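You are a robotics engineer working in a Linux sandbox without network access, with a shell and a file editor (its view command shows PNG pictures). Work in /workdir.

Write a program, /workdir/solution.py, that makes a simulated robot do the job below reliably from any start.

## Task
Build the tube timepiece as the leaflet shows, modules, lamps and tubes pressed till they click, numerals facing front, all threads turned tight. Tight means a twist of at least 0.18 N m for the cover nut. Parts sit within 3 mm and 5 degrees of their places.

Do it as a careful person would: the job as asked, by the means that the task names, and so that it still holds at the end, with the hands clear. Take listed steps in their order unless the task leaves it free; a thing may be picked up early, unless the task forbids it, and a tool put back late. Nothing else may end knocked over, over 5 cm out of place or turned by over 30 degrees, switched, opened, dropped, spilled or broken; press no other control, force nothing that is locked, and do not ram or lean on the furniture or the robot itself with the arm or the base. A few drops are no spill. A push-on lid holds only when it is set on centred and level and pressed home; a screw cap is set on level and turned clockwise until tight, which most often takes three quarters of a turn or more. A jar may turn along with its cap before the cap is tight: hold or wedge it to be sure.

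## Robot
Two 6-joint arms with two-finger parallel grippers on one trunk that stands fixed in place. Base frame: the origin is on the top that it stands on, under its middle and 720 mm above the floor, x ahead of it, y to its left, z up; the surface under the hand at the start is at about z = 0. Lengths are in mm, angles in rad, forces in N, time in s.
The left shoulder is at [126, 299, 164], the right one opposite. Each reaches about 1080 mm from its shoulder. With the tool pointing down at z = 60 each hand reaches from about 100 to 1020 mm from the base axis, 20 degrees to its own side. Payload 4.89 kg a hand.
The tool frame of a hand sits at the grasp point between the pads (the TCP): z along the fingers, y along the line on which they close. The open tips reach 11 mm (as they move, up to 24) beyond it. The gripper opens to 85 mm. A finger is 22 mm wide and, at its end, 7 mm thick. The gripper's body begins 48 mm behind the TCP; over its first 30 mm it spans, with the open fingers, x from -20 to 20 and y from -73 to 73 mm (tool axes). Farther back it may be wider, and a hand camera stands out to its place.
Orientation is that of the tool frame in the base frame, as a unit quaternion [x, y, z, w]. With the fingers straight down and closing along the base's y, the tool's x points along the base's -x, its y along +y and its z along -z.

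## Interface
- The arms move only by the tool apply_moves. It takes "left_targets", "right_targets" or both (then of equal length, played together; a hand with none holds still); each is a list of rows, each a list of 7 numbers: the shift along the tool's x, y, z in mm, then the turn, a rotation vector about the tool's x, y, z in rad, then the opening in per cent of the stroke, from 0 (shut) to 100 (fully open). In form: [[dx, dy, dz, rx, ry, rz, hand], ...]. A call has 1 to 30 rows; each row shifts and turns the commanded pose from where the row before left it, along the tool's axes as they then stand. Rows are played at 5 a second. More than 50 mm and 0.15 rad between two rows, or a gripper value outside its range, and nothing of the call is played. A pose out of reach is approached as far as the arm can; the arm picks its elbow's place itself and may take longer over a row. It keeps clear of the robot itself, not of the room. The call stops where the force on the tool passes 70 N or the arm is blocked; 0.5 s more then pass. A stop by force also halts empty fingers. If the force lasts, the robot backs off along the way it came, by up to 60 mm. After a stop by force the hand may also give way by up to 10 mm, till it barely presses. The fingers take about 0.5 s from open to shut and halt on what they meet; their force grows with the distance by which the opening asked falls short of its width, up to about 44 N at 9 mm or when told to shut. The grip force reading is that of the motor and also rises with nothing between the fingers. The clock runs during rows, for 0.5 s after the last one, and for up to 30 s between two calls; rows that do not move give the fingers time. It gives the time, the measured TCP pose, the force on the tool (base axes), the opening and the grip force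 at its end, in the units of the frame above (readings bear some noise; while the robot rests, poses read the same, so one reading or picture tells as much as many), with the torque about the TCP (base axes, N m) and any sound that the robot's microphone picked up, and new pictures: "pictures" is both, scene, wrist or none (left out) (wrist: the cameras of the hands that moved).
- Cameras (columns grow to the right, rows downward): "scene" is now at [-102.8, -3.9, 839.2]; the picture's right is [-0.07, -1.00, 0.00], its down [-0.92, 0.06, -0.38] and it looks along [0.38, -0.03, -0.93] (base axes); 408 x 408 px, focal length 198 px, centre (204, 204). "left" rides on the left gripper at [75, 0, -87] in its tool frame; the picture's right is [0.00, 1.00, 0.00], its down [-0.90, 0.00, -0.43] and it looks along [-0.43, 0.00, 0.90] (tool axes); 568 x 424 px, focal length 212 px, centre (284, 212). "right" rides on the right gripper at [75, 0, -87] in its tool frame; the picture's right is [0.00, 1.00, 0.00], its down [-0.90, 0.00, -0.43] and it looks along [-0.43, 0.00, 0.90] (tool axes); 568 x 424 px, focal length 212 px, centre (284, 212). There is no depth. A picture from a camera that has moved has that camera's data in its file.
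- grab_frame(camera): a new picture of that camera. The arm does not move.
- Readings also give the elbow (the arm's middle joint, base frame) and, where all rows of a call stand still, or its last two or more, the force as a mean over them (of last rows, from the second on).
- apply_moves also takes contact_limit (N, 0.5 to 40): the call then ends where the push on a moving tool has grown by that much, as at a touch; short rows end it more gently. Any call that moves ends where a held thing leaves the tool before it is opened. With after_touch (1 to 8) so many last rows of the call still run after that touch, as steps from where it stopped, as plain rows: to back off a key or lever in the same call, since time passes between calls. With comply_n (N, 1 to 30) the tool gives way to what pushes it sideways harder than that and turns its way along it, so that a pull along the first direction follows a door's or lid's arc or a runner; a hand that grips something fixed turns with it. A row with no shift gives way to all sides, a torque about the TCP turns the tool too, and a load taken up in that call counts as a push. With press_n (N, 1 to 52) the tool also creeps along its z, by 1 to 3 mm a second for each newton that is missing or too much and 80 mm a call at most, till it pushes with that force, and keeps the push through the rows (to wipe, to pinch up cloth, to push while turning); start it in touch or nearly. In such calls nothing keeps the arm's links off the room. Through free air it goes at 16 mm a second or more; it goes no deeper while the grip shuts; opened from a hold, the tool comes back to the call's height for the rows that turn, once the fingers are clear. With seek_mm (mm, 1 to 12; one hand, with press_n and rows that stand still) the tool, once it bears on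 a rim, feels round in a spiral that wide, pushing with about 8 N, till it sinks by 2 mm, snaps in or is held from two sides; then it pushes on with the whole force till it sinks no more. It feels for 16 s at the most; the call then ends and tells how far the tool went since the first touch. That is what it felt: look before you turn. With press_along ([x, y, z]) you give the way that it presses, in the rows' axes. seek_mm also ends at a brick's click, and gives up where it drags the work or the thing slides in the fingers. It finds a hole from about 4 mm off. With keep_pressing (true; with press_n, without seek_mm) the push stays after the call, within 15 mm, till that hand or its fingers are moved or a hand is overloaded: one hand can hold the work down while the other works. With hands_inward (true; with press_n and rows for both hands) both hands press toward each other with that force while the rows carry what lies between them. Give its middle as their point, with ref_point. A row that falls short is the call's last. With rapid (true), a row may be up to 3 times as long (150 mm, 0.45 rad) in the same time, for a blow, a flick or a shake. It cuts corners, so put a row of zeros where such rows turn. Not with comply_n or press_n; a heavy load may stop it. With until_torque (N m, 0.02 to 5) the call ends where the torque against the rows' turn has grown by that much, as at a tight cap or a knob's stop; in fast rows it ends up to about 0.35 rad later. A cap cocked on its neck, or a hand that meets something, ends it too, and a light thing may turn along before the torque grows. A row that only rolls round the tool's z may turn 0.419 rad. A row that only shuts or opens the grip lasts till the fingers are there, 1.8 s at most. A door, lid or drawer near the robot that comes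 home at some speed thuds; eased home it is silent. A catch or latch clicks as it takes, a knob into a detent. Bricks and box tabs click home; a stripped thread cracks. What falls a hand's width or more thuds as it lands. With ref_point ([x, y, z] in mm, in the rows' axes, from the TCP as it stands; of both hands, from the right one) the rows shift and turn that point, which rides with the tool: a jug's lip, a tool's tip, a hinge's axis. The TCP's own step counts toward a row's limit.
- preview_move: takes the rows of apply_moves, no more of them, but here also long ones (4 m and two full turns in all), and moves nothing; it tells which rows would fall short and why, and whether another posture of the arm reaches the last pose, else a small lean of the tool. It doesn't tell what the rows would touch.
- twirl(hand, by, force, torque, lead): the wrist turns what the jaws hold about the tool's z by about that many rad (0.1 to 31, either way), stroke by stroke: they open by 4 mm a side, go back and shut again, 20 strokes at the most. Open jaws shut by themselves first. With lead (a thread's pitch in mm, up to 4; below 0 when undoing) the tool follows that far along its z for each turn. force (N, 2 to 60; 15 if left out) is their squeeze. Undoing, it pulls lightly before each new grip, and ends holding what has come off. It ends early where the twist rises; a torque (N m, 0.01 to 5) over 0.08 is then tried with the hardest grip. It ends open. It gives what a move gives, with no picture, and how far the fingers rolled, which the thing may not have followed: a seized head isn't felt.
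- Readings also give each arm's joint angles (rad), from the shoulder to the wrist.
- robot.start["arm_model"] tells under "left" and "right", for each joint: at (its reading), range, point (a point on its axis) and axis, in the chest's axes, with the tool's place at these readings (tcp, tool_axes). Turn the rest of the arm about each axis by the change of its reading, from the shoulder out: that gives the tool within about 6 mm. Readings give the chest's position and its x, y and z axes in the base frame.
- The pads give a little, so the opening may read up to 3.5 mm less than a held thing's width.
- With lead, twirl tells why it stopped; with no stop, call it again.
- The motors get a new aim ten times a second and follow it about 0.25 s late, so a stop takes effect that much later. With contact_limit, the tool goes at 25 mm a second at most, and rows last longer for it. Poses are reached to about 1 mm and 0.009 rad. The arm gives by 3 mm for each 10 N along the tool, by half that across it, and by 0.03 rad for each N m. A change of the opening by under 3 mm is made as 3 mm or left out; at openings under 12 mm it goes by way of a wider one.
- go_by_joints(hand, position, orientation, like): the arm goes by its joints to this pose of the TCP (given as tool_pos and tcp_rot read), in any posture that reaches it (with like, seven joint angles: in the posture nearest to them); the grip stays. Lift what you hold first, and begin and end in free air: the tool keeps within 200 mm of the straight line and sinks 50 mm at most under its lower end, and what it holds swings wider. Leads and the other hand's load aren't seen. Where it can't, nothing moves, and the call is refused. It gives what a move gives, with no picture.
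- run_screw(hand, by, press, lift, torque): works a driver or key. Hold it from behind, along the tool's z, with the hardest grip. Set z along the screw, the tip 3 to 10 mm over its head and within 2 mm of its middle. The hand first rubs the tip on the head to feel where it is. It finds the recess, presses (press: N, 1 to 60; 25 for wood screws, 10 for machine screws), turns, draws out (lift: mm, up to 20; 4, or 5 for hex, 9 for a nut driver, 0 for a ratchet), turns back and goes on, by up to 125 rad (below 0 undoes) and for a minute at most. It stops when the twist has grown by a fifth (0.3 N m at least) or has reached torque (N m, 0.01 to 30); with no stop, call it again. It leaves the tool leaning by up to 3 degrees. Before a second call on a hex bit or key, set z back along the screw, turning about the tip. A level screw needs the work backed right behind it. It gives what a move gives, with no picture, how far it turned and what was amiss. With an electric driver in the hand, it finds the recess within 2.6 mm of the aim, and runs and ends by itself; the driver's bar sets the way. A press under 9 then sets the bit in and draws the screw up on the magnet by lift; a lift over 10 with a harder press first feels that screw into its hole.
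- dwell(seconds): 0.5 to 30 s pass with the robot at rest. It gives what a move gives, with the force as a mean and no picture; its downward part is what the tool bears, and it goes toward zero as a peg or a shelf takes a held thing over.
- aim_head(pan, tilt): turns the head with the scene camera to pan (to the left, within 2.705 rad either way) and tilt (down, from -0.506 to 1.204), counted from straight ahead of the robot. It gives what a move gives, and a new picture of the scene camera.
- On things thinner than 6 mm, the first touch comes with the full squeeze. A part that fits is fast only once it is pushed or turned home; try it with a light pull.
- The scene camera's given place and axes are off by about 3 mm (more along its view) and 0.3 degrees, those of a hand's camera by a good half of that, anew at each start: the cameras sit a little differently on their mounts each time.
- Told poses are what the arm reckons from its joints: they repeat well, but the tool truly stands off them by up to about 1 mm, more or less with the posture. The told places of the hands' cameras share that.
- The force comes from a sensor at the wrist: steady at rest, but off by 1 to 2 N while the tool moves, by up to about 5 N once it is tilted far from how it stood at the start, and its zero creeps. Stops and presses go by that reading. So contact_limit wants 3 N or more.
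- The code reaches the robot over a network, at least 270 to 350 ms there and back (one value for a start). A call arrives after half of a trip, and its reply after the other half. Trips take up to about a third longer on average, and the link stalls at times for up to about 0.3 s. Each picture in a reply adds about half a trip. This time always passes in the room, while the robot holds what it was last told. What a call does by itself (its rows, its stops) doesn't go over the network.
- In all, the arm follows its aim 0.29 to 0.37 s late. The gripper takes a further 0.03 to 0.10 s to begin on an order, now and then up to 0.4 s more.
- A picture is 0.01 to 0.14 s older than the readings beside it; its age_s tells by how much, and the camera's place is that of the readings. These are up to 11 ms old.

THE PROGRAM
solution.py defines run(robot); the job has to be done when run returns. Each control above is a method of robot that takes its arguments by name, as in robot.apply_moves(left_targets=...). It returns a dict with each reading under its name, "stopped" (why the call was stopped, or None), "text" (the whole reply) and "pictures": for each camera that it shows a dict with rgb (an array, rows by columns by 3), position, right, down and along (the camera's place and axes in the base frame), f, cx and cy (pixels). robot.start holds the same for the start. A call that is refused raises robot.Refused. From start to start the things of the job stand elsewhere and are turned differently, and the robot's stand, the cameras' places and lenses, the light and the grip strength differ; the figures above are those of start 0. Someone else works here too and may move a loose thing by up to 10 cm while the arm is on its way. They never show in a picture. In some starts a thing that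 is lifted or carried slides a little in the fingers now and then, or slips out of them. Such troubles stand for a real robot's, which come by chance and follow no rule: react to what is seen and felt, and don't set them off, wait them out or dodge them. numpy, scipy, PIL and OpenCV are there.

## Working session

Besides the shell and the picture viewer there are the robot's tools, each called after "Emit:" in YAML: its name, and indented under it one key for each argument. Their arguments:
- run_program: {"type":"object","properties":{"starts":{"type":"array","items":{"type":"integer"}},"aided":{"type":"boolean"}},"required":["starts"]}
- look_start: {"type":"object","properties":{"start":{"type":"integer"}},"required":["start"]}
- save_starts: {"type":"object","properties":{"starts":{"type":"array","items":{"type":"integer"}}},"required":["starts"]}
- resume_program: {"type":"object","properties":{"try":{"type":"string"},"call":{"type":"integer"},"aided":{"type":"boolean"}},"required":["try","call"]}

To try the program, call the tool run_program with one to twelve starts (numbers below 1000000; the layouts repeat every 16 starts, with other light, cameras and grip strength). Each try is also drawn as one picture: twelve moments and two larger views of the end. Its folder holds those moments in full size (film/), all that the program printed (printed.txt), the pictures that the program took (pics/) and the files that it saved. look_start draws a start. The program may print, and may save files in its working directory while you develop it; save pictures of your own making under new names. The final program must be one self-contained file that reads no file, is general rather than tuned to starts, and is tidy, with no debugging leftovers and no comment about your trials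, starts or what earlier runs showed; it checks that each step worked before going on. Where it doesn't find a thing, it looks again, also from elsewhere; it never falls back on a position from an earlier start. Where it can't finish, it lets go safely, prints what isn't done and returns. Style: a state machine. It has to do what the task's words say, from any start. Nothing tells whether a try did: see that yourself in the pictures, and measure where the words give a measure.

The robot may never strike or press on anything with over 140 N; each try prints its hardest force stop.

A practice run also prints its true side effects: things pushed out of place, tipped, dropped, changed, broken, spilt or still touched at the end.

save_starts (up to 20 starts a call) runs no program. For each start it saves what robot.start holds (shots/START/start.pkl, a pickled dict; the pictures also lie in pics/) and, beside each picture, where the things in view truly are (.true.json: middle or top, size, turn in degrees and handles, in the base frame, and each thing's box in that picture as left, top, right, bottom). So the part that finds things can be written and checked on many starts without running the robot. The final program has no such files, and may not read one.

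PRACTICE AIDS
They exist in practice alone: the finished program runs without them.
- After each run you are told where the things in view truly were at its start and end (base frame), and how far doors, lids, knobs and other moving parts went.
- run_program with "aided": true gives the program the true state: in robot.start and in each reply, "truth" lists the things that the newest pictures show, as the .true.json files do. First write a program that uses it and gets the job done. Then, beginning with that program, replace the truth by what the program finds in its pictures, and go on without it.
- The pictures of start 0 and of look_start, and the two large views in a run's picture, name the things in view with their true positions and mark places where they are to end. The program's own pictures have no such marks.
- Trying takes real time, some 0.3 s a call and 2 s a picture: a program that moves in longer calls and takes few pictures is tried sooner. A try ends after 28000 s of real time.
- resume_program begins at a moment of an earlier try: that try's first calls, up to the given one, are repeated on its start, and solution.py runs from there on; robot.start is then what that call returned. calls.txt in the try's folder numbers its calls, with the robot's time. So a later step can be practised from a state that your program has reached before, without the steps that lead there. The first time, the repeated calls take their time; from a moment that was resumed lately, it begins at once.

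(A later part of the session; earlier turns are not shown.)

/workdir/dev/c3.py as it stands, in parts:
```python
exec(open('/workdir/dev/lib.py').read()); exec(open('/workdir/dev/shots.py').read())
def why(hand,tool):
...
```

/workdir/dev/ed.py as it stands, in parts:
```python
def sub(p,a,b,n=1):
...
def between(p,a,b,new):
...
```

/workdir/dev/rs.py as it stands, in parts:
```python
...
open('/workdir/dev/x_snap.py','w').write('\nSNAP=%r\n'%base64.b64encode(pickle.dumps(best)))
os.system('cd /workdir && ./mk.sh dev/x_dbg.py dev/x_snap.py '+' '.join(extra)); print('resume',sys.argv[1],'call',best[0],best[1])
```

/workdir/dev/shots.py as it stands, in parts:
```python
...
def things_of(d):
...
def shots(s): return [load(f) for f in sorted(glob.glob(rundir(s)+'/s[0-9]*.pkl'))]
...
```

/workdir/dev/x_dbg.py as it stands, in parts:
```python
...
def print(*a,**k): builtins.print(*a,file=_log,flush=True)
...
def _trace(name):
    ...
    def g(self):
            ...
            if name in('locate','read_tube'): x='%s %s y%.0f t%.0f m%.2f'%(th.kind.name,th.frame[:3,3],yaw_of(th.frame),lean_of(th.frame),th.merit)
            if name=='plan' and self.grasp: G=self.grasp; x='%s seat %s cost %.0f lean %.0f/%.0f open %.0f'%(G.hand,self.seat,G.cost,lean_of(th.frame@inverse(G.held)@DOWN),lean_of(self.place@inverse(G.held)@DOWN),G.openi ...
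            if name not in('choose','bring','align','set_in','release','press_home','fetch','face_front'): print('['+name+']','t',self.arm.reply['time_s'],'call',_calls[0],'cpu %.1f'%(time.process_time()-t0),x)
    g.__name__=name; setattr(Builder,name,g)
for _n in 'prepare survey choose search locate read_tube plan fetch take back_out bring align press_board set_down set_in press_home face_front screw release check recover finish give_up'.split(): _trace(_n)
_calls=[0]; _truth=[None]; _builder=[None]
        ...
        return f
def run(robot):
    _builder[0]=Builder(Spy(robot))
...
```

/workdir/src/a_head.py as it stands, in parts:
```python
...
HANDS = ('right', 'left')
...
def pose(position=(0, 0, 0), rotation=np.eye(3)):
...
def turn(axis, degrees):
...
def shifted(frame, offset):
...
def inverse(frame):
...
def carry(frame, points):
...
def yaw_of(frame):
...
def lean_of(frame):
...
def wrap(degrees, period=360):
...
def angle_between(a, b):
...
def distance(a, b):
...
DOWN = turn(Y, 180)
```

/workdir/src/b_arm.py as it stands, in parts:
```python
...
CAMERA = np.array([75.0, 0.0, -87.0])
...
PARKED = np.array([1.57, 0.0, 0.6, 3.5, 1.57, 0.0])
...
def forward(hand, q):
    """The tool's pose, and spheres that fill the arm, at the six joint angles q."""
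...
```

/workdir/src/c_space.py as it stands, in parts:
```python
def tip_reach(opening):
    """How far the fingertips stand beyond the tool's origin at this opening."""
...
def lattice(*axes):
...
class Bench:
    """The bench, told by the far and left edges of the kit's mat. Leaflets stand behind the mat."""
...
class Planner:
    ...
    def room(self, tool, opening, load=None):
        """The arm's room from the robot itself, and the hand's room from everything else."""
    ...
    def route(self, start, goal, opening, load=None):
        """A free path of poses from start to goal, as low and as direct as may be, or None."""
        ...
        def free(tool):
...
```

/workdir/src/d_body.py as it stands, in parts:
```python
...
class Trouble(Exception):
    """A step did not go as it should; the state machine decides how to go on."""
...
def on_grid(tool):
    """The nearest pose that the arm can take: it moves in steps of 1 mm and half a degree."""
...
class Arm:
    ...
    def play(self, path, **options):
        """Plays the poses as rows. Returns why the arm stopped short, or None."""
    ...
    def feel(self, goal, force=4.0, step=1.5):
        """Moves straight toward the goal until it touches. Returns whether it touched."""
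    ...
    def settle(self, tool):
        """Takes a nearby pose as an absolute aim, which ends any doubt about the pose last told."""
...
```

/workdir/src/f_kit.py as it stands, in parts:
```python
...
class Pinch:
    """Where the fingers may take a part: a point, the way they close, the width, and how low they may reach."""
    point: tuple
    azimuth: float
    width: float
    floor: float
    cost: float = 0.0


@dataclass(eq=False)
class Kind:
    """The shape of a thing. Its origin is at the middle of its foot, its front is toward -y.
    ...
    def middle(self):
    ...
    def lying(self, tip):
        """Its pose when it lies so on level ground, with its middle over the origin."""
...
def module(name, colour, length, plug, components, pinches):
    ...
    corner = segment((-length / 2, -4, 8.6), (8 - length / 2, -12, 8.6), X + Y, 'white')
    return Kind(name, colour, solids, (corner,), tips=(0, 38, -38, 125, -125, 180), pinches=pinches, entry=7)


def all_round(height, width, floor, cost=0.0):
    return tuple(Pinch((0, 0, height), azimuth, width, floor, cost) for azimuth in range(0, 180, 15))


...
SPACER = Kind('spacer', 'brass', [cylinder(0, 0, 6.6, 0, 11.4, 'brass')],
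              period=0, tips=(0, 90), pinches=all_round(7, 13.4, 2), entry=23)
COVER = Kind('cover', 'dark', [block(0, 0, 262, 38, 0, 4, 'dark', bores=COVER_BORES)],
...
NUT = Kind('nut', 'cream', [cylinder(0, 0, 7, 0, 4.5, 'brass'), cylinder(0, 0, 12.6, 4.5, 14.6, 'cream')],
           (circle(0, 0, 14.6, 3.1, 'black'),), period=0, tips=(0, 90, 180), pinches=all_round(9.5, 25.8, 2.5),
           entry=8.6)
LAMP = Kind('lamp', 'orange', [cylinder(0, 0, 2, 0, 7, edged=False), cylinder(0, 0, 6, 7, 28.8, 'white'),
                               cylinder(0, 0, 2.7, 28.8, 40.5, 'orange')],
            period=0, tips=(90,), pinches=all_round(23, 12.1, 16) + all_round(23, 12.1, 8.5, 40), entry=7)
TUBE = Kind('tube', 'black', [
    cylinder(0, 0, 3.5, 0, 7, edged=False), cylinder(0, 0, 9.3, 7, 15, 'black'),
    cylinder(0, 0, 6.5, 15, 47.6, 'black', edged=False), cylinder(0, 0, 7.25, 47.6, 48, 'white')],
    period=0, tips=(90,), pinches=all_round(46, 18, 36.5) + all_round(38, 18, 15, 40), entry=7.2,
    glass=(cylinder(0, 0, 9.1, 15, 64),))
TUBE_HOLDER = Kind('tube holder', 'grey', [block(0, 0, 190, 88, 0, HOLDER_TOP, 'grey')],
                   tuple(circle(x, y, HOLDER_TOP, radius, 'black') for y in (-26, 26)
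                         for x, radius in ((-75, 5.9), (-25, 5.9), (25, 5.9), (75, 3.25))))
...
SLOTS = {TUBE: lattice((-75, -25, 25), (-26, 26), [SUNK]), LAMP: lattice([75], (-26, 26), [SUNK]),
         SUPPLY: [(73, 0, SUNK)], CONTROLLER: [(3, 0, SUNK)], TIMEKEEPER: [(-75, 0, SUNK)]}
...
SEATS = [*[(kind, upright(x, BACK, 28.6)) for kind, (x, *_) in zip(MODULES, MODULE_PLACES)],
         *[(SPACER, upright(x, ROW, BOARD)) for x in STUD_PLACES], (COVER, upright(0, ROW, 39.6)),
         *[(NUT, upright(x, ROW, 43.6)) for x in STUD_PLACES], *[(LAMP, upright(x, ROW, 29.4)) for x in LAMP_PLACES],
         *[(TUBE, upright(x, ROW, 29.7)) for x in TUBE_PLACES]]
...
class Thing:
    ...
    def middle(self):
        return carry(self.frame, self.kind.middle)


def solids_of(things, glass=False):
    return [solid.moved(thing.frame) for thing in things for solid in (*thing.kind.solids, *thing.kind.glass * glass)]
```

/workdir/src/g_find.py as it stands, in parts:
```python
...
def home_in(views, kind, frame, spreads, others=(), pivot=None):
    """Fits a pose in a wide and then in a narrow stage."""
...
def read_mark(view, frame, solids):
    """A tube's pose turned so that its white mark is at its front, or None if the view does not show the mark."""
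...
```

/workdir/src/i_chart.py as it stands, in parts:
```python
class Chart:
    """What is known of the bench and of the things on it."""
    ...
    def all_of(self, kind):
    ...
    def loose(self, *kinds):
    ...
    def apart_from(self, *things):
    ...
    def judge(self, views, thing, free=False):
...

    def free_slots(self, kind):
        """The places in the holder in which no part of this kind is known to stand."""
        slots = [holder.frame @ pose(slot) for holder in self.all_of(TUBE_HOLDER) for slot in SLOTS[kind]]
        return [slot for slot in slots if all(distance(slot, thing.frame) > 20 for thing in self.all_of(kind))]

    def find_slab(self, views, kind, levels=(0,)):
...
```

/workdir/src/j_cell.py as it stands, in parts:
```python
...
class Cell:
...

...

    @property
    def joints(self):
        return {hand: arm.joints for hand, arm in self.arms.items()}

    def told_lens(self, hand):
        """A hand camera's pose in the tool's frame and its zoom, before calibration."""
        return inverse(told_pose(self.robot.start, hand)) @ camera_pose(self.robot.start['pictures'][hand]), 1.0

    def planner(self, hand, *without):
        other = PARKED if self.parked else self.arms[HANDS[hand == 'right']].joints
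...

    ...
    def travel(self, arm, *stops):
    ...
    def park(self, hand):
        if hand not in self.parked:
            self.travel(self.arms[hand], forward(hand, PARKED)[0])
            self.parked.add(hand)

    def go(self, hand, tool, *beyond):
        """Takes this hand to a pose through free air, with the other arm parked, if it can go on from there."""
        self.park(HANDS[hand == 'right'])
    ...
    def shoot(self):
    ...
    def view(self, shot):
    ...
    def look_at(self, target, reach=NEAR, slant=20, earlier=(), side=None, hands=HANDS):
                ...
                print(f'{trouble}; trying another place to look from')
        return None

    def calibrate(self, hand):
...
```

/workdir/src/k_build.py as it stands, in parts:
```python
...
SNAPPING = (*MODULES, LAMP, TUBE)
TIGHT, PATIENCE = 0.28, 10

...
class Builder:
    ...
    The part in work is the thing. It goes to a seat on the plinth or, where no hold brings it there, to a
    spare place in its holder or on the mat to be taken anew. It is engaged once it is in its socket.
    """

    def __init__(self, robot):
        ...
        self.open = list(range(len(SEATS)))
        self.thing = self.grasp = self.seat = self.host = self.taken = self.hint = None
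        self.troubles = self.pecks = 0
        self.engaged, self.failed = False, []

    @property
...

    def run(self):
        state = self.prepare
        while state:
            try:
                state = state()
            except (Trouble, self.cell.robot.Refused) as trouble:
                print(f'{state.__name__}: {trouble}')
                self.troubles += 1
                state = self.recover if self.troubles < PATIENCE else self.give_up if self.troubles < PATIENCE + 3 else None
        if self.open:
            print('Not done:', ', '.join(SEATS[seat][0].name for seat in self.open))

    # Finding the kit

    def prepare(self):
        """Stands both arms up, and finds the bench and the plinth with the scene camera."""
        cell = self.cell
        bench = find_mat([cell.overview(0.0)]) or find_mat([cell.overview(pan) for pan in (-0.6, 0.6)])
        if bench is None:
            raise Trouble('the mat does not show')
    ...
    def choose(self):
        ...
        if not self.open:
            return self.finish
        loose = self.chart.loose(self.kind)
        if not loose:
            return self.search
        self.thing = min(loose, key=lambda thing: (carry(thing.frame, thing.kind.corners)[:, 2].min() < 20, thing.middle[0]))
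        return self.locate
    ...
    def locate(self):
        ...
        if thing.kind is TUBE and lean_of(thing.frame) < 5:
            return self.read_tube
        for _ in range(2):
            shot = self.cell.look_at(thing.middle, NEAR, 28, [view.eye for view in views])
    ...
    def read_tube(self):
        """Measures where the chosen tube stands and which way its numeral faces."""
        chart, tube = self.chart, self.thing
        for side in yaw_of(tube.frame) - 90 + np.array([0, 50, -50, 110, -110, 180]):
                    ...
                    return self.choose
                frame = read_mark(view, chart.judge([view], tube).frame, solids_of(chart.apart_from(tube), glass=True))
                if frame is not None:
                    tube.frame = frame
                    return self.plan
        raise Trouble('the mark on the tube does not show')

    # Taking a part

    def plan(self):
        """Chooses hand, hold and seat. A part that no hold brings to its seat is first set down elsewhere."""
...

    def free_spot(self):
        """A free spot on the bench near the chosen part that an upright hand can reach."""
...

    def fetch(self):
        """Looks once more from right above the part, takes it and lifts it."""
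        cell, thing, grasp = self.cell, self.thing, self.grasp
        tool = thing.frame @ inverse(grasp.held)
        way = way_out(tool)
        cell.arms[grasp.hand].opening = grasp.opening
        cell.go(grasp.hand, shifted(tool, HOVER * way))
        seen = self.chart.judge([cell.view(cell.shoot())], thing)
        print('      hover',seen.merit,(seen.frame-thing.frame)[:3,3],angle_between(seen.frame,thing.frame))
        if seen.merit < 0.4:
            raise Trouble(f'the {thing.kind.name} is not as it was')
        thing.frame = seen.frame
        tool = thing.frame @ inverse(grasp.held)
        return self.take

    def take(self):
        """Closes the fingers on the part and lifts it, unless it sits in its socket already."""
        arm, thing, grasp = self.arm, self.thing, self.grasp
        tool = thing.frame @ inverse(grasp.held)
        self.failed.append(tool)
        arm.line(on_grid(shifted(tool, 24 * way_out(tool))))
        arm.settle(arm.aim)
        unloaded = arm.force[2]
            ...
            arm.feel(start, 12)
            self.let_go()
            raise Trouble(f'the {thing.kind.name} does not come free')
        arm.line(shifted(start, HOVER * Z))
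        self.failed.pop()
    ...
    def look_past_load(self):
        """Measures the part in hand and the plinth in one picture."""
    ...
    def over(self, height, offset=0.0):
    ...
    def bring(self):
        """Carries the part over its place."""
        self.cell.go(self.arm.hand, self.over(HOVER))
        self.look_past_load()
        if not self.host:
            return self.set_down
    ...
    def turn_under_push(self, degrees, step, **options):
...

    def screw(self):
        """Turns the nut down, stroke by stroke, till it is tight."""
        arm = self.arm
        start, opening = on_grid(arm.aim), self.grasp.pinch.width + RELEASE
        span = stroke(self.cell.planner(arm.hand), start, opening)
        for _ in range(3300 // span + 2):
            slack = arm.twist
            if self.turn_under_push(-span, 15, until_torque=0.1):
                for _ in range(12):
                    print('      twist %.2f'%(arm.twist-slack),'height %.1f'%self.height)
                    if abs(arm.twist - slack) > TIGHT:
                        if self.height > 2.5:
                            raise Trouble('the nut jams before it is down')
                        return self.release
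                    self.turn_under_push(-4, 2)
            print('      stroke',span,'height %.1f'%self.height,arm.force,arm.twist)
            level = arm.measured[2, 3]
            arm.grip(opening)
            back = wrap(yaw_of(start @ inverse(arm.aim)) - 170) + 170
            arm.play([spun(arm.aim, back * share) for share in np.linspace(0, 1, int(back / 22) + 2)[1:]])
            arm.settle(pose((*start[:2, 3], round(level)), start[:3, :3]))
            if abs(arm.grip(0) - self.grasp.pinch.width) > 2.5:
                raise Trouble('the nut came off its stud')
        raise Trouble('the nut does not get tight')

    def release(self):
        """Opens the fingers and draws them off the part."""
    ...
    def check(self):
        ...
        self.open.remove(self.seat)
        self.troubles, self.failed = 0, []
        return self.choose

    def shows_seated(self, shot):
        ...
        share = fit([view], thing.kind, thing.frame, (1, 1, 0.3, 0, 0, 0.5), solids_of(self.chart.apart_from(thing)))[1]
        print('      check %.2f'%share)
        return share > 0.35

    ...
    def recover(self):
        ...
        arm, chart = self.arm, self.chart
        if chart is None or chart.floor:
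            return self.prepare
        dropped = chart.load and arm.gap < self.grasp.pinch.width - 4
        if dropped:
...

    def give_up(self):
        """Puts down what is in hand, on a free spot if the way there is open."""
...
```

```bash
cd /workdir && cat > src/h_grasp.py <<'E'


# ---------------------------------------------------------------- choosing how to take a part

LEANS = (0, 6, -6, 12, -12, 20, -20, 28, -28, 36, -36, 42, -42, 48, -48, 55, -55, 62, -62)
BITES = lattice(np.arange(2, 12.1, 0.5), np.arange(-8, 8.1))
HOVER, RELEASE, SWEEP, STROKE = 55.0, 9.0, 24, 15


@dataclass
class Grasp:
    """A way to take a part and to set it down: held is the part's pose in the tool's frame."""
    hand: str
    pinch: Pinch
    opening: float
    held: np.ndarray
    seat: np.ndarray
    cost: float


def spun(frame, degrees):
    """A pose turned about the upright through its origin."""
    return pose(frame[:3, 3], (turn(Z, degrees) @ frame)[:3, :3])


def way_out(tool):
    """The direction nearest to upward in which the open fingers slide off a part."""
    way = Z - tool[2, 1] * tool[:3, 1]
    return way / np.linalg.norm(way)


def holds(thing):
    """The ways in which the fingers can close on a thing as it lies: cost, pinch and its pose in the tool's frame."""
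    ground, (depth, side) = thing.bottom if lean_of(thing.frame) > 5 else 0, BITES.T
    for pinch, flip, lean in itertools.product(thing.kind.pinches, (90, 270), LEANS):
        square = pose(pinch.point) @ turn(Z, pinch.azimuth + flip) @ DOWN
        x, slope, z = (thing.frame @ square)[2, :3]
        if abs(slope) > (0.1 if thing.kind.period == 0 else 0.5):
            continue
        tilt = wrap(lean + np.degrees(np.arctan2(-x, -z)))
        local = square @ turn(Y, tilt)
        quality = np.minimum(depth, 11 - np.abs(side)) + 0.05 * (depth - np.abs(side))
        for frame, floor in ((local, pinch.floor), (thing.frame @ local, ground + 1.3)):
            dip = 11 * abs(frame[2, 0]) + (pinch.width / 2 + 12) * abs(frame[2, 1])
            quality[frame[2, 3] + depth * frame[2, 2] + side * frame[2, 0] - dip < floor - 0.11] = 0
        best = np.argmax(quality)
        if quality[best] >= 2:
            local = local @ pose((side[best], 0, depth[best] - tip_reach(pinch.width)))
            cost = pinch.cost + abs(lean) + abs(tilt) + 60 * abs(slope) + 10 * max(3.5 - quality[best], 0)
            yield cost, pinch, inverse(local)


def shortage(planner, tools, opening, wanted):
    """The cost of lacking room at these poses; infinite where one of them is not free."""
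    cost = 0
    for tool, least in zip(tools, wanted):
        own, things = planner.room(tool, opening)
        if own < -14 or things < least:
            return np.inf
        cost = max(cost, 1.5 * max(14 - own, 0) + 3 * max(-own, 0) + 5 * max(least + 3 - things, 0) * (least > 1))
    return cost


def picking_cost(planner, tool, pinch):
    """The cost of coming down on a part and the opening to do it with."""
    tools = [shifted(tool, height * way_out(tool)) for height in (0, 5, 14, 30, HOVER)]
    return min((shortage(planner, tools, pinch.width + spare, (0.6, 2, 2.5, 3, 5)) + cost, pinch.width + spare)
               for spare, cost in ((13, 0), (8, 8)))


def stroke(planner, tool, opening, limit=300):
    """How far the tool can turn clockwise from here."""
    return next((angle - STROKE for angle in range(STROKE, limit + 1, STROKE)
                 if min(planner.room(spun(tool, -angle), opening)) < 1.5), limit)


def working_turns(planner, kind, tool, opening):
    """The turns by which the hand works a part into its seat."""
    if kind is NUT:
        return -np.arange(stroke(planner, tool, opening), 0, -2 * STROKE)[::-1]
    return SWEEP * np.array([0.5, 1, -0.5, -1] if kind is TUBE else [])


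def setting_cost(planner, kind, tool, pinch, plinth):
    """The cost of setting a part down with the tool at this pose: on the plinth if one is given."""
    opening, lean = pinch.width + RELEASE, lean_of(tool @ DOWN)
    tools = [shifted(tool, height * Z) for height in (0, 10, 30, HOVER)]
    if plinth is None:
        return shortage(planner, tools, opening, (0.5, 3, 5, 5)) if lean < 70 and abs(tool[2, 1]) < 0.3 else np.inf
    cost = shortage(planner, tools, opening, (0.5, 1.5, 3, 5)) if lean < (1 if kind is NUT else 50) else np.inf
    turns = working_turns(planner, kind, tool, opening) if cost < np.inf else []
    if kind is NUT:
        cost += -6000 / turns[-1] if len(turns) > 2 else np.inf
    if kind is TUBE:
        cost = max(cost, shortage(planner, [spun(tool, angle) for angle in turns], opening, (0, 0, 0, 0)))
    return cost + np.linalg.norm((carry(tool, CAMERA) - plinth[:3, 3])[:2]) / 20


def best_seat(planner, kind, pinch, held, seats, plinth, limit=np.inf, known=None):
    """The cheapest of the seats, each a cost and a pose, for a part that is held so. None if all exceed the limit."""
    best, known, grip = None, {} if known is None else known, inverse(held)
    for cost, seat in seats:
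        if cost < limit:
            key = (planner.hand, pinch.width, *(np.round((seat @ grip)[:3].ravel(), 2) + 0))
            if key not in known:
                known[key] = setting_cost(planner, kind, seat @ grip, pinch, plinth)
            if cost + known[key] < limit:
                limit, best = cost + known[key], seat
    return limit, best


def best_grasp(planners, thing, seats, plinth, active, failed=()):
    """The cheapest way to bring a thing to one of the seats, or None. Poses like those that failed cost more."""
    best, known = None, {}
    for cost, pinch, held in sorted(holds(thing), key=lambda hold: hold[0]):
        for hand, planner in planners.items():
            limit, tool = best.cost if best else np.inf, thing.frame @ inverse(held)
            if cost + 12 * (plinth is not None) < limit and (pinch.firm or plinth is None):
                pick_cost, opening = picking_cost(planner, tool, pinch)
                spent = cost + pick_cost + 6 * (hand != active) + sum(20 * (angle_between(tool, other) < 20)
                                                                      for other in failed)
                if spent < limit:
                    set_cost, seat = best_seat(planner, thing.kind, pinch, held, seats, plinth, limit - spent, known)
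                    best = best if seat is None else Grasp(hand, pinch, opening, held, seat, spent + set_cost)
    return best


def turned(seat, step):
    """A seat at each of the turns at which a part may sit in it."""
    return [spun(seat, angle) for angle in range(0, 360, step)]
E
cat > /tmp/e.py <<'E'
import sys; sys.path.insert(0,'/workdir/dev')
from ed import *
sub('src/f_kit.py','''    """Where the fingers may take a part: a point, the way they close, the width, and how low they may reach."""
''','''    """Where the fingers may take a part: a point, the way they close, the width, and how low they may reach.

    One that is not firm serves only to set the part down elsewhere.
    """
''')
sub('src/f_kit.py','''    cost: float = 0.0
''','''    cost: float = 0.0
    firm: bool = True
''')
sub('src/f_kit.py','''    return Kind(name, colour, solids, (corner,), tips=(0, 38, -38, 125, -125, 180), pinches=pinches, entry=7)
''','''    by_ends = Pinch((0, 0, 7.8), 0, length, -99, 30, firm=False)
    return Kind(name, colour, solids, (corner,), tips=(0, 38, -38, 125, -125, 180), pinches=(*pinches, by_ends), entry=7)
''')
sub('src/f_kit.py','''def all_round(height, width, floor, cost=0.0):
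    return tuple(Pinch((0, 0, height), azimuth, width, floor, cost) for azimuth in range(0, 180, 15))
''','''def all_round(width, *levels):
    """Pinches from every side at some heights, each with its floor. Only those at the first height are firm."""
    return tuple(Pinch((0, 0, height), azimuth, width, floor, 10 * index, index == 0)
                 for index, (height, floor) in enumerate(levels) for azimuth in range(0, 180, 15))
''')
sub('src/f_kit.py','all_round(7, 13.4, 2)','all_round(13.4, (7, 2), (7, -9))')
sub('src/f_kit.py','all_round(9.5, 25.8, 2.5)','all_round(25.8, (9.5, 2.5), (9.5, -9))')
sub('src/f_kit.py','all_round(23, 12.1, 16) + all_round(23, 12.1, 8.5, 40)','all_round(12.1, (23, 16), (23, 8.5), (23, 5))')
sub('src/f_kit.py','all_round(46, 18, 36.5) + all_round(38, 18, 15, 40)','all_round(18, (46, 36.5), (38, 15))')
sub('src/f_kit.py','''        return carry(self.frame, self.kind.middle)
''','''        return carry(self.frame, self.kind.middle)

    @property
    def bottom(self):
        return carry(self.frame, self.kind.corners)[:, 2].min()
''')
sub('src/i_chart.py','''    def free_slots(self, kind):
        """The places in the holder in which no part of this kind is known to stand."""
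        slots = [holder.frame @ pose(slot) for holder in self.all_of(TUBE_HOLDER) for slot in SLOTS[kind]]
        return [slot for slot in slots if all(distance(slot, thing.frame) > 20 for thing in self.all_of(kind))]
''','''    def free_slots(self, kind, *without):
        """The places in the holder in which no part of this kind is known to stand."""
        slots = [holder.frame @ pose(slot) for holder in self.all_of(TUBE_HOLDER) for slot in SLOTS[kind]]
        parts = [thing for thing in self.apart_from(*without) if thing.kind is kind]
        return [slot for slot in slots if all(distance(slot, part.frame) > 20 for part in parts)]
''')
sub('src/j_cell.py','''            self.travel(self.arms[hand], forward(hand, PARKED)[0])
''','''            try:
                self.travel(self.arms[hand], forward(hand, PARKED)[0])
            except Blocked:
                raise Trouble(f'the {hand} arm cannot stand up') from None
''')
K='src/k_build.py'
sub(K,"TIGHT, PATIENCE = 0.28, 10","TIGHT, PATIENCE = 0.28, 330")
sub(K,'''    spare place in its holder or on the mat to be taken anew. It is engaged once it is in its socket.
''','''    spare place in its holder or on the mat to be taken anew. It is engaged once it is in its socket.
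    Each step, and each setback all the more, wears the patience down; each part that is seated restores it.
''')
sub(K,'''        self.thing = self.grasp = self.seat = self.host = self.taken = self.hint = None
        self.troubles = self.pecks = 0
        self.engaged, self.failed = False, []
''','''        self.thing = self.grasp = self.host = self.taken = self.hint = None
        self.patience, self.pecks, self.engaged, self.failed = PATIENCE, 0, False, []
''')
sub(K,'''    @property
    def place(self):''','''    @property
    def seat(self):
        """The number of the seat to which the part is going, or None if it goes to a spare place."""
        if self.host is not self.chart.plinth:
            return None
        return min(self.open, key=lambda seat: distance(SEATS[seat][1], self.grasp.seat))

    @property
    def place(self):''')
between(K,'    def run(self):','    # Finding the kit','''    def run(self):
        state = self.prepare
        while state and self.patience > 0:
            self.patience -= 1
            state = self.attempt(state, self.recover)
        for state in (self.carry_away, self.put_down, self.stand_up):
            self.attempt(state)
        if self.open:
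            print('Not done:', ', '.join(SEATS[seat][0].name for seat in self.open))

    def attempt(self, state, otherwise=None):
        try:
            return state()
        except (Trouble, self.cell.robot.Refused) as trouble:
            print(f'{state.__name__}: {trouble}')
            self.patience -= 20
            return otherwise

''')
sub(K,'''            return self.finish
        loose''','''            return None
        loose''')
sub(K,"min(loose, key=lambda thing: (carry(thing.frame, thing.kind.corners)[:, 2].min() < 20, thing.middle[0]))","min(loose, key=lambda thing: (thing.bottom < 20, thing.middle[0]))")
sub(K,'''            return self.read_tube
''','''            return self.read_tube if thing.bottom < 20 else self.plan
''')
sub(K,'''        """Measures where the chosen tube stands and which way its numeral faces."""
''','''        """Measures where the chosen tube stands and which way its numeral faces. A hidden mark is turned to light."""
''')
sub(K,'''                frame = read_mark(view, chart.judge([view], tube).frame, solids_of(chart.apart_from(tube), glass=True))
                if frame is not None:
                    tube.frame = frame
                    return self.plan
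        raise Trouble('the mark on the tube does not show')
''','''                tube.frame = chart.judge([view], tube).frame
                frame = read_mark(view, tube.frame, solids_of(chart.apart_from(tube), glass=True))
                if frame is not None:
                    tube.frame = frame
                    return self.plan
        return self.plan_detour
''')
between(K,'    def plan(self):','    def free_spot','''    def open_seats(self):
        """The plinth, and the poses in which the chosen part may sit on it, each with a cost."""
        kind, plinth = self.thing.kind, self.chart.plinth
        step = 360 if kind is TUBE else kind.period or 15
        return plinth, [(0, frame) for seat in self.open if SEATS[seat][0] is kind
                        for frame in turned(plinth.frame @ SEATS[seat][1], step)]

    def spare_places(self):
        """Where else the chosen part can stand, and on what: in its holder if it has pins, else on the mat.

        It may be let go from a little higher. One that lies on its back may be turned only part of the way.
        """
        thing, kind, holders = self.thing, self.thing.kind, self.chart.all_of(TUBE_HOLDER)
        if holders and kind in (LAMP, TUBE):
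            places = [(12 * drop, frame) for drop in (0, 2.5) for slot in self.chart.free_slots(kind, thing)
                      for frame in turned(shifted(slot, drop * Z), 15)]
            return holders[0], [(cost, frame) for cost, frame in places
                                if kind is LAMP or angle_between(frame, thing.frame) > 115 or thing.frame[2, 2] < 0.9]
        spot = self.free_spot()
        tips = [0, *[sign * tip for tip in (40, 65, 85) if tip < lean_of(thing.frame) - 55 for sign in (1, -1)]]
        return None, [(2 * abs(tip) + 6 * drop, shifted(frame @ kind.lying(tip), drop * Z))
                      for tip in tips for drop in (0, 3, 6) for frame in turned(pose(spot), 30)]

    def choose_grasp(self, host, seats):
        """Takes on the best way to bring the chosen part to one of the seats. Returns whether there is one."""
        planners = {hand: self.cell.planner(hand, self.thing) for hand in HANDS}
        grasp = best_grasp(planners, self.thing, seats, self.plinth_if(host), self.arm.hand, self.failed)
        if grasp:
            self.grasp = grasp
            self.head_for(host, grasp.seat)
        return bool(grasp)

    def plinth_if(self, host):
        return host.frame if host is self.chart.plinth else None

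    def head_for(self, host, seat):
        self.host, self.grasp.seat = host, inverse(host.frame) @ seat if host else seat

    def plan(self):
        """Chooses the hand, the hold and the seat."""
        thing, (plinth, seats) = self.thing, self.open_seats()
        nearest = min(seats, key=lambda seat: distance(seat[1], thing.frame) + angle_between(seat[1], thing.frame) / 99)
        self.engaged = bool(lean_of(thing.frame) < 5
                            and np.all(np.abs(nearest[1] - thing.frame)[:3, 3] < (2, 2, thing.kind.entry)))
        if self.choose_grasp(plinth, [nearest] if self.engaged else seats):
            return self.fetch
        self.engaged = False
        return self.plan_detour

    def plan_detour(self):
        """Chooses how to set a part down elsewhere, when no hold brings it to its seat."""
        if not self.choose_grasp(*self.spare_places()):
            raise Trouble(f'no way to take the {self.thing.kind.name}')
        return self.fetch

    def plan_anew(self):
        """Chooses another place for the part in hand."""
        planner = self.cell.planner(self.arm.hand)
        for host, seats in [self.open_seats(), self.spare_places()][self.seat is None:]:
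            _, seat = best_seat(planner, self.thing.kind, self.grasp.pinch, self.chart.held, seats, self.plinth_if(host))
            if seat is not None:
                self.head_for(host, seat)
                return self.bring
        raise Trouble(f'no place for the {self.thing.kind.name}')

''')
between(K,'    def fetch(self):','    def take(self):','''    def fetch(self):
        """Goes over the part, makes sure that the robot accepts the whole way, and looks once more."""
        cell, thing, grasp = self.cell, self.thing, self.grasp
        tool, final = thing.frame @ inverse(grasp.held), self.place @ inverse(grasp.held)
        turns = [] if self.seat is None else working_turns(cell.planner(grasp.hand, thing), thing.kind, final,
                                                           grasp.pinch.width + RELEASE)
        cell.arms[grasp.hand].opening = grasp.opening
        try:
            cell.go(grasp.hand, shifted(tool, HOVER * way_out(tool)), shifted(tool, HOVER / 2 * way_out(tool)), tool)
            cell.way(self.arm, [shifted(final, HOVER * Z), final, *[spun(final, angle) for angle in turns]],
                     carry(grasp.held, thing.kind.points), thing)
        except Blocked:
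            self.patience -= 4
            return self.plan_detour if self.seat is None else self.plan
        seen = self.chart.judge([cell.view(cell.shoot())], thing)
        print('      hover',seen.merit,(seen.frame-thing.frame)[:3,3],angle_between(seen.frame,thing.frame))
        if seen.merit < 0.4:
            raise Trouble(f'the {thing.kind.name} is not as it was')
        thing.frame = seen.frame
        return self.take

''')
sub(K,'''        self.cell.go(self.arm.hand, self.over(HOVER))
        self.look_past_load()
''','''        try:
            self.cell.go(self.arm.hand, self.over(HOVER), self.over(0))
        except Blocked:
            self.patience -= 4
            return self.plan_anew
        self.look_past_load()
''')
between(K,'    def screw(self):','    def release','''    def screw(self):
        """Turns the nut down, stroke by stroke, till it is tight."""
        arm, chart = self.arm, self.chart
        start, depth, opening = on_grid(arm.aim), self.grasp.held[2, 3], self.grasp.pinch.width + RELEASE
        span = max(stroke(self.cell.planner(arm.hand), start, opening), 2 * STROKE)
        for _ in range(3300 // span + 2):
            if self.turn_under_push(-span, 15, until_torque=0.1):
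                for _ in range(12):
                    print('      twist %.2f'%arm.twist,'height %.1f'%self.height)
                    if arm.twist > TIGHT:
                        if self.height > 3.5:
                            raise Trouble('the nut jams before it is down')
                        return self.release
                    self.turn_under_push(-4, 2)
            print('      stroke',span,'height %.1f'%self.height,arm.force,arm.twist)
            level = (arm.measured @ chart.held)[2, 3]
            arm.grip(opening)
            back = wrap(yaw_of(start @ inverse(arm.aim)) - 170) + 170
            arm.play([spun(arm.aim, back * share) for share in np.linspace(0, 1, int(back / 22) + 2)[1:]])
            arm.settle(pose((*start[:2, 3], round(level + depth)), start[:3, :3]))
            chart.held = shifted(chart.held, ((arm.measured @ chart.held)[2, 3] - level) * Z)
            if abs(arm.grip(0) - self.grasp.pinch.width) > 2.5:
                raise Trouble('the nut came off its stud')
        raise Trouble('the nut does not get tight')

''')
sub(K,'''        self.let_go()
        return self.check if''','''        self.let_go()
        self.patience -= 20 * (not thing.seated)
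        return self.check if''')
sub(K,'''        self.troubles, self.failed = 0, []
''','''        self.patience, self.failed, self.cell.shunned = PATIENCE, [], []
''')
sub(K,'''        print('      check %.2f'%share)
''','''        print('      check %.2f'%share,'z %.1f'%(home_in([view], thing.kind, thing.frame, (.2, .2, 3, 0, 0, 0.2), solids_of(self.chart.apart_from(thing)))[0]-thing.frame)[2,3])
''')
sub(K,'''        if chart is None or chart.floor:
            return self.prepare
''','''        self.cell.shunned = []
        if chart is None or chart.floor:
            return self.prepare
''')
between(K,'    def give_up(self):','def run(robot)','''    def carry_away(self):
        """Takes a part that is still in hand over a free spot."""
        arm, chart = self.arm, self.chart
        if chart and chart.load and not self.engaged:
            self.cell.go(arm.hand, shifted(arm.aim, self.free_spot() + HOVER * Z - (arm.aim @ chart.held)[:3, 3]))

    def put_down(self):
        if self.chart and self.chart.load:
            self.arm.feel(shifted(self.arm.aim, -self.arm.aim[2, 3] * Z), 4, 4)
            self.let_go()

    def stand_up(self):
        if self.chart:
            self.cell.park(self.arm.hand)


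''')
sub('dev/x_dbg.py',"'prepare survey choose search locate read_tube plan fetch take back_out bring align press_board set_down set_in press_home face_front screw release check recover finish give_up'","'prepare survey choose search locate read_tube plan plan_detour plan_anew fetch take back_out bring align press_board set_down set_in press_home face_front screw release check recover stand_up'")
sub('dev/x_dbg.py',"if name=='plan' and self.grasp:","if name[:4]=='plan' and self.grasp and self.open:")
E
python3 /tmp/e.py && cat > dev/p2.py <<'E'
exec(open('/workdir/dev/c3.py').read())
import time
class FakeArm:
    def __init__(s,h): s.hand=h; s.joints=PARKED; s.aim=forward(h,PARKED)[0]; s.opening=40
def builder(bench,things,open_from=0):
    b=object.__new__(Builder); c=b.cell=object.__new__(Cell); c.arms={h:FakeArm(h) for h in HANDS}; c.arm=c.arms['right']; c.parked={'left'}; c.shunned=[]
    c.chart=Chart(bench); c.chart.floor=0; c.chart.things=things; b.open=list(range(open_from,16)); b.failed=[]; b.grasp=None; b.patience=300
    return b
def tell(b):
    t0=time.time(); th=b.thing; st=b.plan
    try:
        while st!=b.fetch: st=st()
    except Trouble as e: return str(e)
    G=b.grasp; T=th.frame@inverse(G.held); S=b.place@inverse(G.held); P=b.cell.planner(G.hand,th)
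    r=P.route(shifted(T,HOVER*way_out(T)),shifted(S,HOVER*Z),G.opening,carry(G.held,th.kind.points))
    return '%s seat %s cost %.0f lean %.0f/%.0f tip %.0f z %.1f pinch %s bite %s own %.0f/%.0f route %s %.1fs'%(G.hand,b.seat,G.cost,lean_of(T@DOWN),lean_of(S@DOWN),lean_of(b.place),b.place[2,3],(G.pinch.point[2],G.pinch.floor),(carry(G.held,G.pinch.point)-(0,0,tip_reach(G.pinch.width))).round(1)[::2],P.room(T,G.opening)[0],P.room(S,G.opening)[0],r and len(r),time.time()-t0)
if __name__=='__main__':
  for s,kind,first in ((20,LAMP,9),(27,LAMP,8),(29,SPACER,4)):
    D=shots('040_start%d'%s); d=[d for d in D if not d['load']][-1]
    b=builder(Bench(*d['bench']),things_of(d),first)
    for th in b.chart.loose(kind):
        b.thing=th; print(s,th.kind.name,th.frame[:3,3],lean_of(th.frame).round(),tell(b))
E
python3 dev/p2.py
```

```text
20 lamp [288.18 189.83   6.  ] 90.0 no way to take the lamp
27 lamp [327.6  253.75   7.  ] 0.0 right seat 8 cost 2 lean 0/0 tip 0 z 28.8 pinch (23, 16) bite [ 0. -7.] own 54/54 route 23 0.5s
27 lamp [340.45 175.41   6.  ] 90.0 right seat None cost 147 lean 28/62 tip 0 z 9.5 pinch (23, 5) bite [ 7. -3.] own 54/28 route 25 1.4s
29 spacer [ 320.75 -355.63    6.6 ] 90.0 no way to take the spacer
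```

```bash
cd /workdir && cat > dev/p3.py <<'E'
exec(open('/workdir/dev/p2.py').read().split("if __name__")[0])
for s,kind,first in ((20,LAMP,9),(27,LAMP,8),(29,SPACER,4)):
    D=shots('040_start%d'%s); d=[d for d in D if not d['load']][-1]
    b=builder(Bench(*d['bench']),things_of(d),first)
    th=b.thing=[t for t in b.chart.loose(kind) if lean_of(t.frame)>5][0]
    print(s,th.frame[:3,3],'axis',th.frame[:3,2],[(t.kind.name[:6],t.frame[:2,3].round(),round(yaw_of(t.frame))) for t in b.chart.things if not t.seated and t.kind is not TUBE])
    host,seats=b.spare_places(); P=b.cell.planner('right',th)
    for c,p,H in sorted(holds(th),key=lambda h:h[0]):
        T=th.frame@inverse(H); tilt=lean_of(inverse(H)@DOWN)
        if tilt>70 or p.floor>9: continue
        best=max((min(P.room(S@inverse(H),p.width+9)) for _,S in seats))
        print('  %.0f'%c,p.floor,'lean %.0f tilt %.0f cam z %.0f'%(lean_of(T@DOWN),tilt,carry(T,CAMERA)[2]),(carry(H,p.point)-(0,0,tip_reach(p.width))).round(1)[::2],np.round(P.room(T,p.width+8),1),'%.1f'%best,best_seat(P,kind,p,H,seats,None)[0])
E
python3 dev/p3.py
```

```text
20 [288.18 189.83   6.  ] axis [ 0.98 -0.18  0.  ] [('plinth', array([181.,  16.]), 59), ('tube h', array([307., 298.]), -111), ('cover ', array([386.,  38.]), 84), ('module', array([ 404., -273.]), -91), ('lamp', array([288., 190.]), 80)]
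  107 8.5 lean 62 tilt 28 cam z -3 [ 8.  -4.5] [  44.  -114.2] 5.8 0
  107 8.5 lean 62 tilt 28 cam z 130 [-8.  -4.5] [  44.  -114.2] 5.8 0
  107 8.5 lean 55 tilt 35 cam z 13 [ 8. -4.] [ 44.7 -96. ] 4.5 0
  107 8.5 lean 55 tilt 35 cam z 136 [-8. -4.] [ 44.7 -96. ] 4.5 0
  112 8.5 lean 48 tilt 42 cam z 28 [ 7.  -2.5] [ 45.5 -75.9] 4.8 0
  112 8.5 lean 48 tilt 42 cam z 140 [-7.  -2.5] [ 45.5 -75.9] 4.8 0
  116 5 lean 20 tilt 70 cam z 136 [-6. -3.] [50.2 -6.8] -34.8 inf
  117 5 lean 20 tilt 70 cam z 84 [ 6. -3.] [50.2 -6.8] -3.6 inf
  117 5 lean 62 tilt 28 cam z -3 [ 8.  -4.5] [  44.  -114.2] 5.8 0
  117 5 lean 62 tilt 28 cam z 130 [-8.  -4.5] [  44.  -114.2] 5.8 0
  117 5 lean 28 tilt 62 cam z 140 [-7. -3.] [48.6 -5.3] -15.3 inf
  117 5 lean 36 tilt 54 cam z 142 [-7. -3.] [ 47.2 -31.2] 2.3 35.57300009237946
  117 5 lean 28 tilt 62 cam z 70 [ 7. -3.] [48.6 -5.3] 1.3 30.0
  117 5 lean 36 tilt 54 cam z 54 [ 7. -3.] [ 47.2 -31.2] 2.3 30.0
  117 5 lean 55 tilt 35 cam z 13 [ 8. -4.] [ 44.7 -96. ] 4.5 0
  117 5 lean 55 tilt 35 cam z 136 [-8. -4.] [ 44.7 -96. ] 4.5 0
  117 5 lean 42 tilt 48 cam z 41 [ 8.  -3.5] [ 46.3 -53.3] 2.2 30.0
  117 5 lean 48 tilt 42 cam z 28 [ 8.  -3.5] [ 45.5 -74.5] 3.3 0
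  117 5 lean 42 tilt 48 cam z 142 [-8.  -3.5] [ 46.3 -53.3] 2.2 30.0
  117 5 lean 48 tilt 42 cam z 140 [-8.  -3.5] [ 45.5 -74.5] 3.3 0
27 [340.45 175.41   6.  ] axis [-0.69 -0.73  0.  ] [('plinth', array([189., 154.]), 78), ('tube h', array([345., 330.]), -83), ('cover ', array([350.,  -9.]), 68), ('module', array([ 407., -301.]), -87), ('lamp', array([328., 254.]), 0), ('lamp', array([340., 175.]), -43)]
  107 8.5 lean 62 tilt 28 cam z -3 [ 8.  -4.5] [ 28.6 -29.2] 5.8 0
  107 8.5 lean 62 tilt 28 cam z 130 [-8.  -4.5] [-99. -99.] 5.8 0
  107 8.5 lean 55 tilt 35 cam z 13 [ 8. -4.] [ 33.8 -21.9] 4.5 0
  107 8.5 lean 55 tilt 35 cam z 136 [-8. -4.] [-99. -99.] 4.5 0
  112 8.5 lean 48 tilt 42 cam z 28 [ 7.  -2.5] [ 41.1 -17.8] 4.8 0
  112 8.5 lean 48 tilt 42 cam z 140 [-7.  -2.5] [-99. -99.] 4.8 0
  116 5 lean 20 tilt 70 cam z 136 [-6. -3.] [-99. -99.] -34.8 inf
  117 5 lean 20 tilt 70 cam z 84 [ 6. -3.] [53.8  1.6] -29.9 inf
  117 5 lean 62 tilt 28 cam z -3 [ 8.  -4.5] [ 28.6 -29.2] 5.8 0
  117 5 lean 62 tilt 28 cam z 130 [-8.  -4.5] [-99. -99.] 5.8 0
  117 5 lean 28 tilt 62 cam z 140 [-7. -3.] [-99. -99.] -15.3 inf
  117 5 lean 36 tilt 54 cam z 142 [-7. -3.] [-99. -99.] 2.3 30.0
  117 5 lean 28 tilt 62 cam z 70 [ 7. -3.] [53.6  1.6] 1.3 30.0
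  117 5 lean 36 tilt 54 cam z 54 [ 7. -3.] [51.8 -2.3] 2.3 30.0
  117 5 lean 55 tilt 35 cam z 13 [ 8. -4.] [ 33.8 -21.9] 4.5 0
  117 5 lean 55 tilt 35 cam z 136 [-8. -4.] [-99. -99.] 4.5 0
  117 5 lean 42 tilt 48 cam z 41 [ 8.  -3.5] [ 47.8 -11.4] 2.2 30.0
  117 5 lean 48 tilt 42 cam z 28 [ 8.  -3.5] [ 41.2 -17.3] 3.3 0
  117 5 lean 42 tilt 48 cam z 142 [-8.  -3.5] [-99. -99.] 2.2 30.0
  117 5 lean 48 tilt 42 cam z 140 [-8.  -3.5] [-99. -99.] 3.3 0
29 [ 320.75 -355.63    6.6 ] axis [ 0.5  -0.86  0.  ] [('plinth', array([215., 109.]), 76), ('tube h', array([364., 293.]), -87), ('cover', array([366.,  43.]), 93), ('cover ', array([366.,  43.]), 93), ('module', array([ 332., -234.]), -98), ('nut', array([ 211., -222.]), 0), ('nut', array([ 190., -373.]), 0), ('lamp', array([395., 220.]), 0), ('lamp', array([343., 217.]), 0), ('spacer', array([ 321., -356.]), 30)]
  100 -9 lean 62 tilt 28 cam z -3 [ 7. -4.] [  4.4 -29.3] 1.3 36
  100 -9 lean 62 tilt 28 cam z 129 [-7. -4.] [ 50.  -10.5] 1.3 36
  102 -9 lean 42 tilt 48 cam z 41 [ 7.  -3.5] [26.  1.] -2.5 inf
  102 -9 lean 48 tilt 42 cam z 28 [ 7.  -3.5] [19.1  1.4] -1.4 inf
  102 -9 lean 55 tilt 35 cam z 13 [ 7.  -3.5] [ 11.5 -11.8] 0.0 inf
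  102 -9 lean 42 tilt 48 cam z 142 [-7.  -3.5] [46.9  1. ] -2.5 inf
  102 -9 lean 48 tilt 42 cam z 140 [-7.  -3.5] [50.4  1.4] -1.4 inf
  102 -9 lean 55 tilt 35 cam z 136 [-7.  -3.5] [50.2 -1.3] 0.0 inf
  106 -9 lean 20 tilt 70 cam z 136 [-4. -3.] [23.3 -2.3] -52.4 inf
  106 -9 lean 20 tilt 70 cam z 84 [ 4. -3.] [23.3 -2.3] -2.3 inf
  106 -9 lean 36 tilt 54 cam z 142 [-6. -3.] [40.4  0.3] -13.2 inf
  107 -9 lean 36 tilt 54 cam z 54 [ 6. -3.] [33.3  0.3] -2.4 inf
  111 -9 lean 28 tilt 62 cam z 140 [-5.  -2.5] [31.8 -1.9] -32.8 inf
  111 -9 lean 28 tilt 62 cam z 70 [ 5.  -2.5] [31.8 -1.9] -2.2 inf
```

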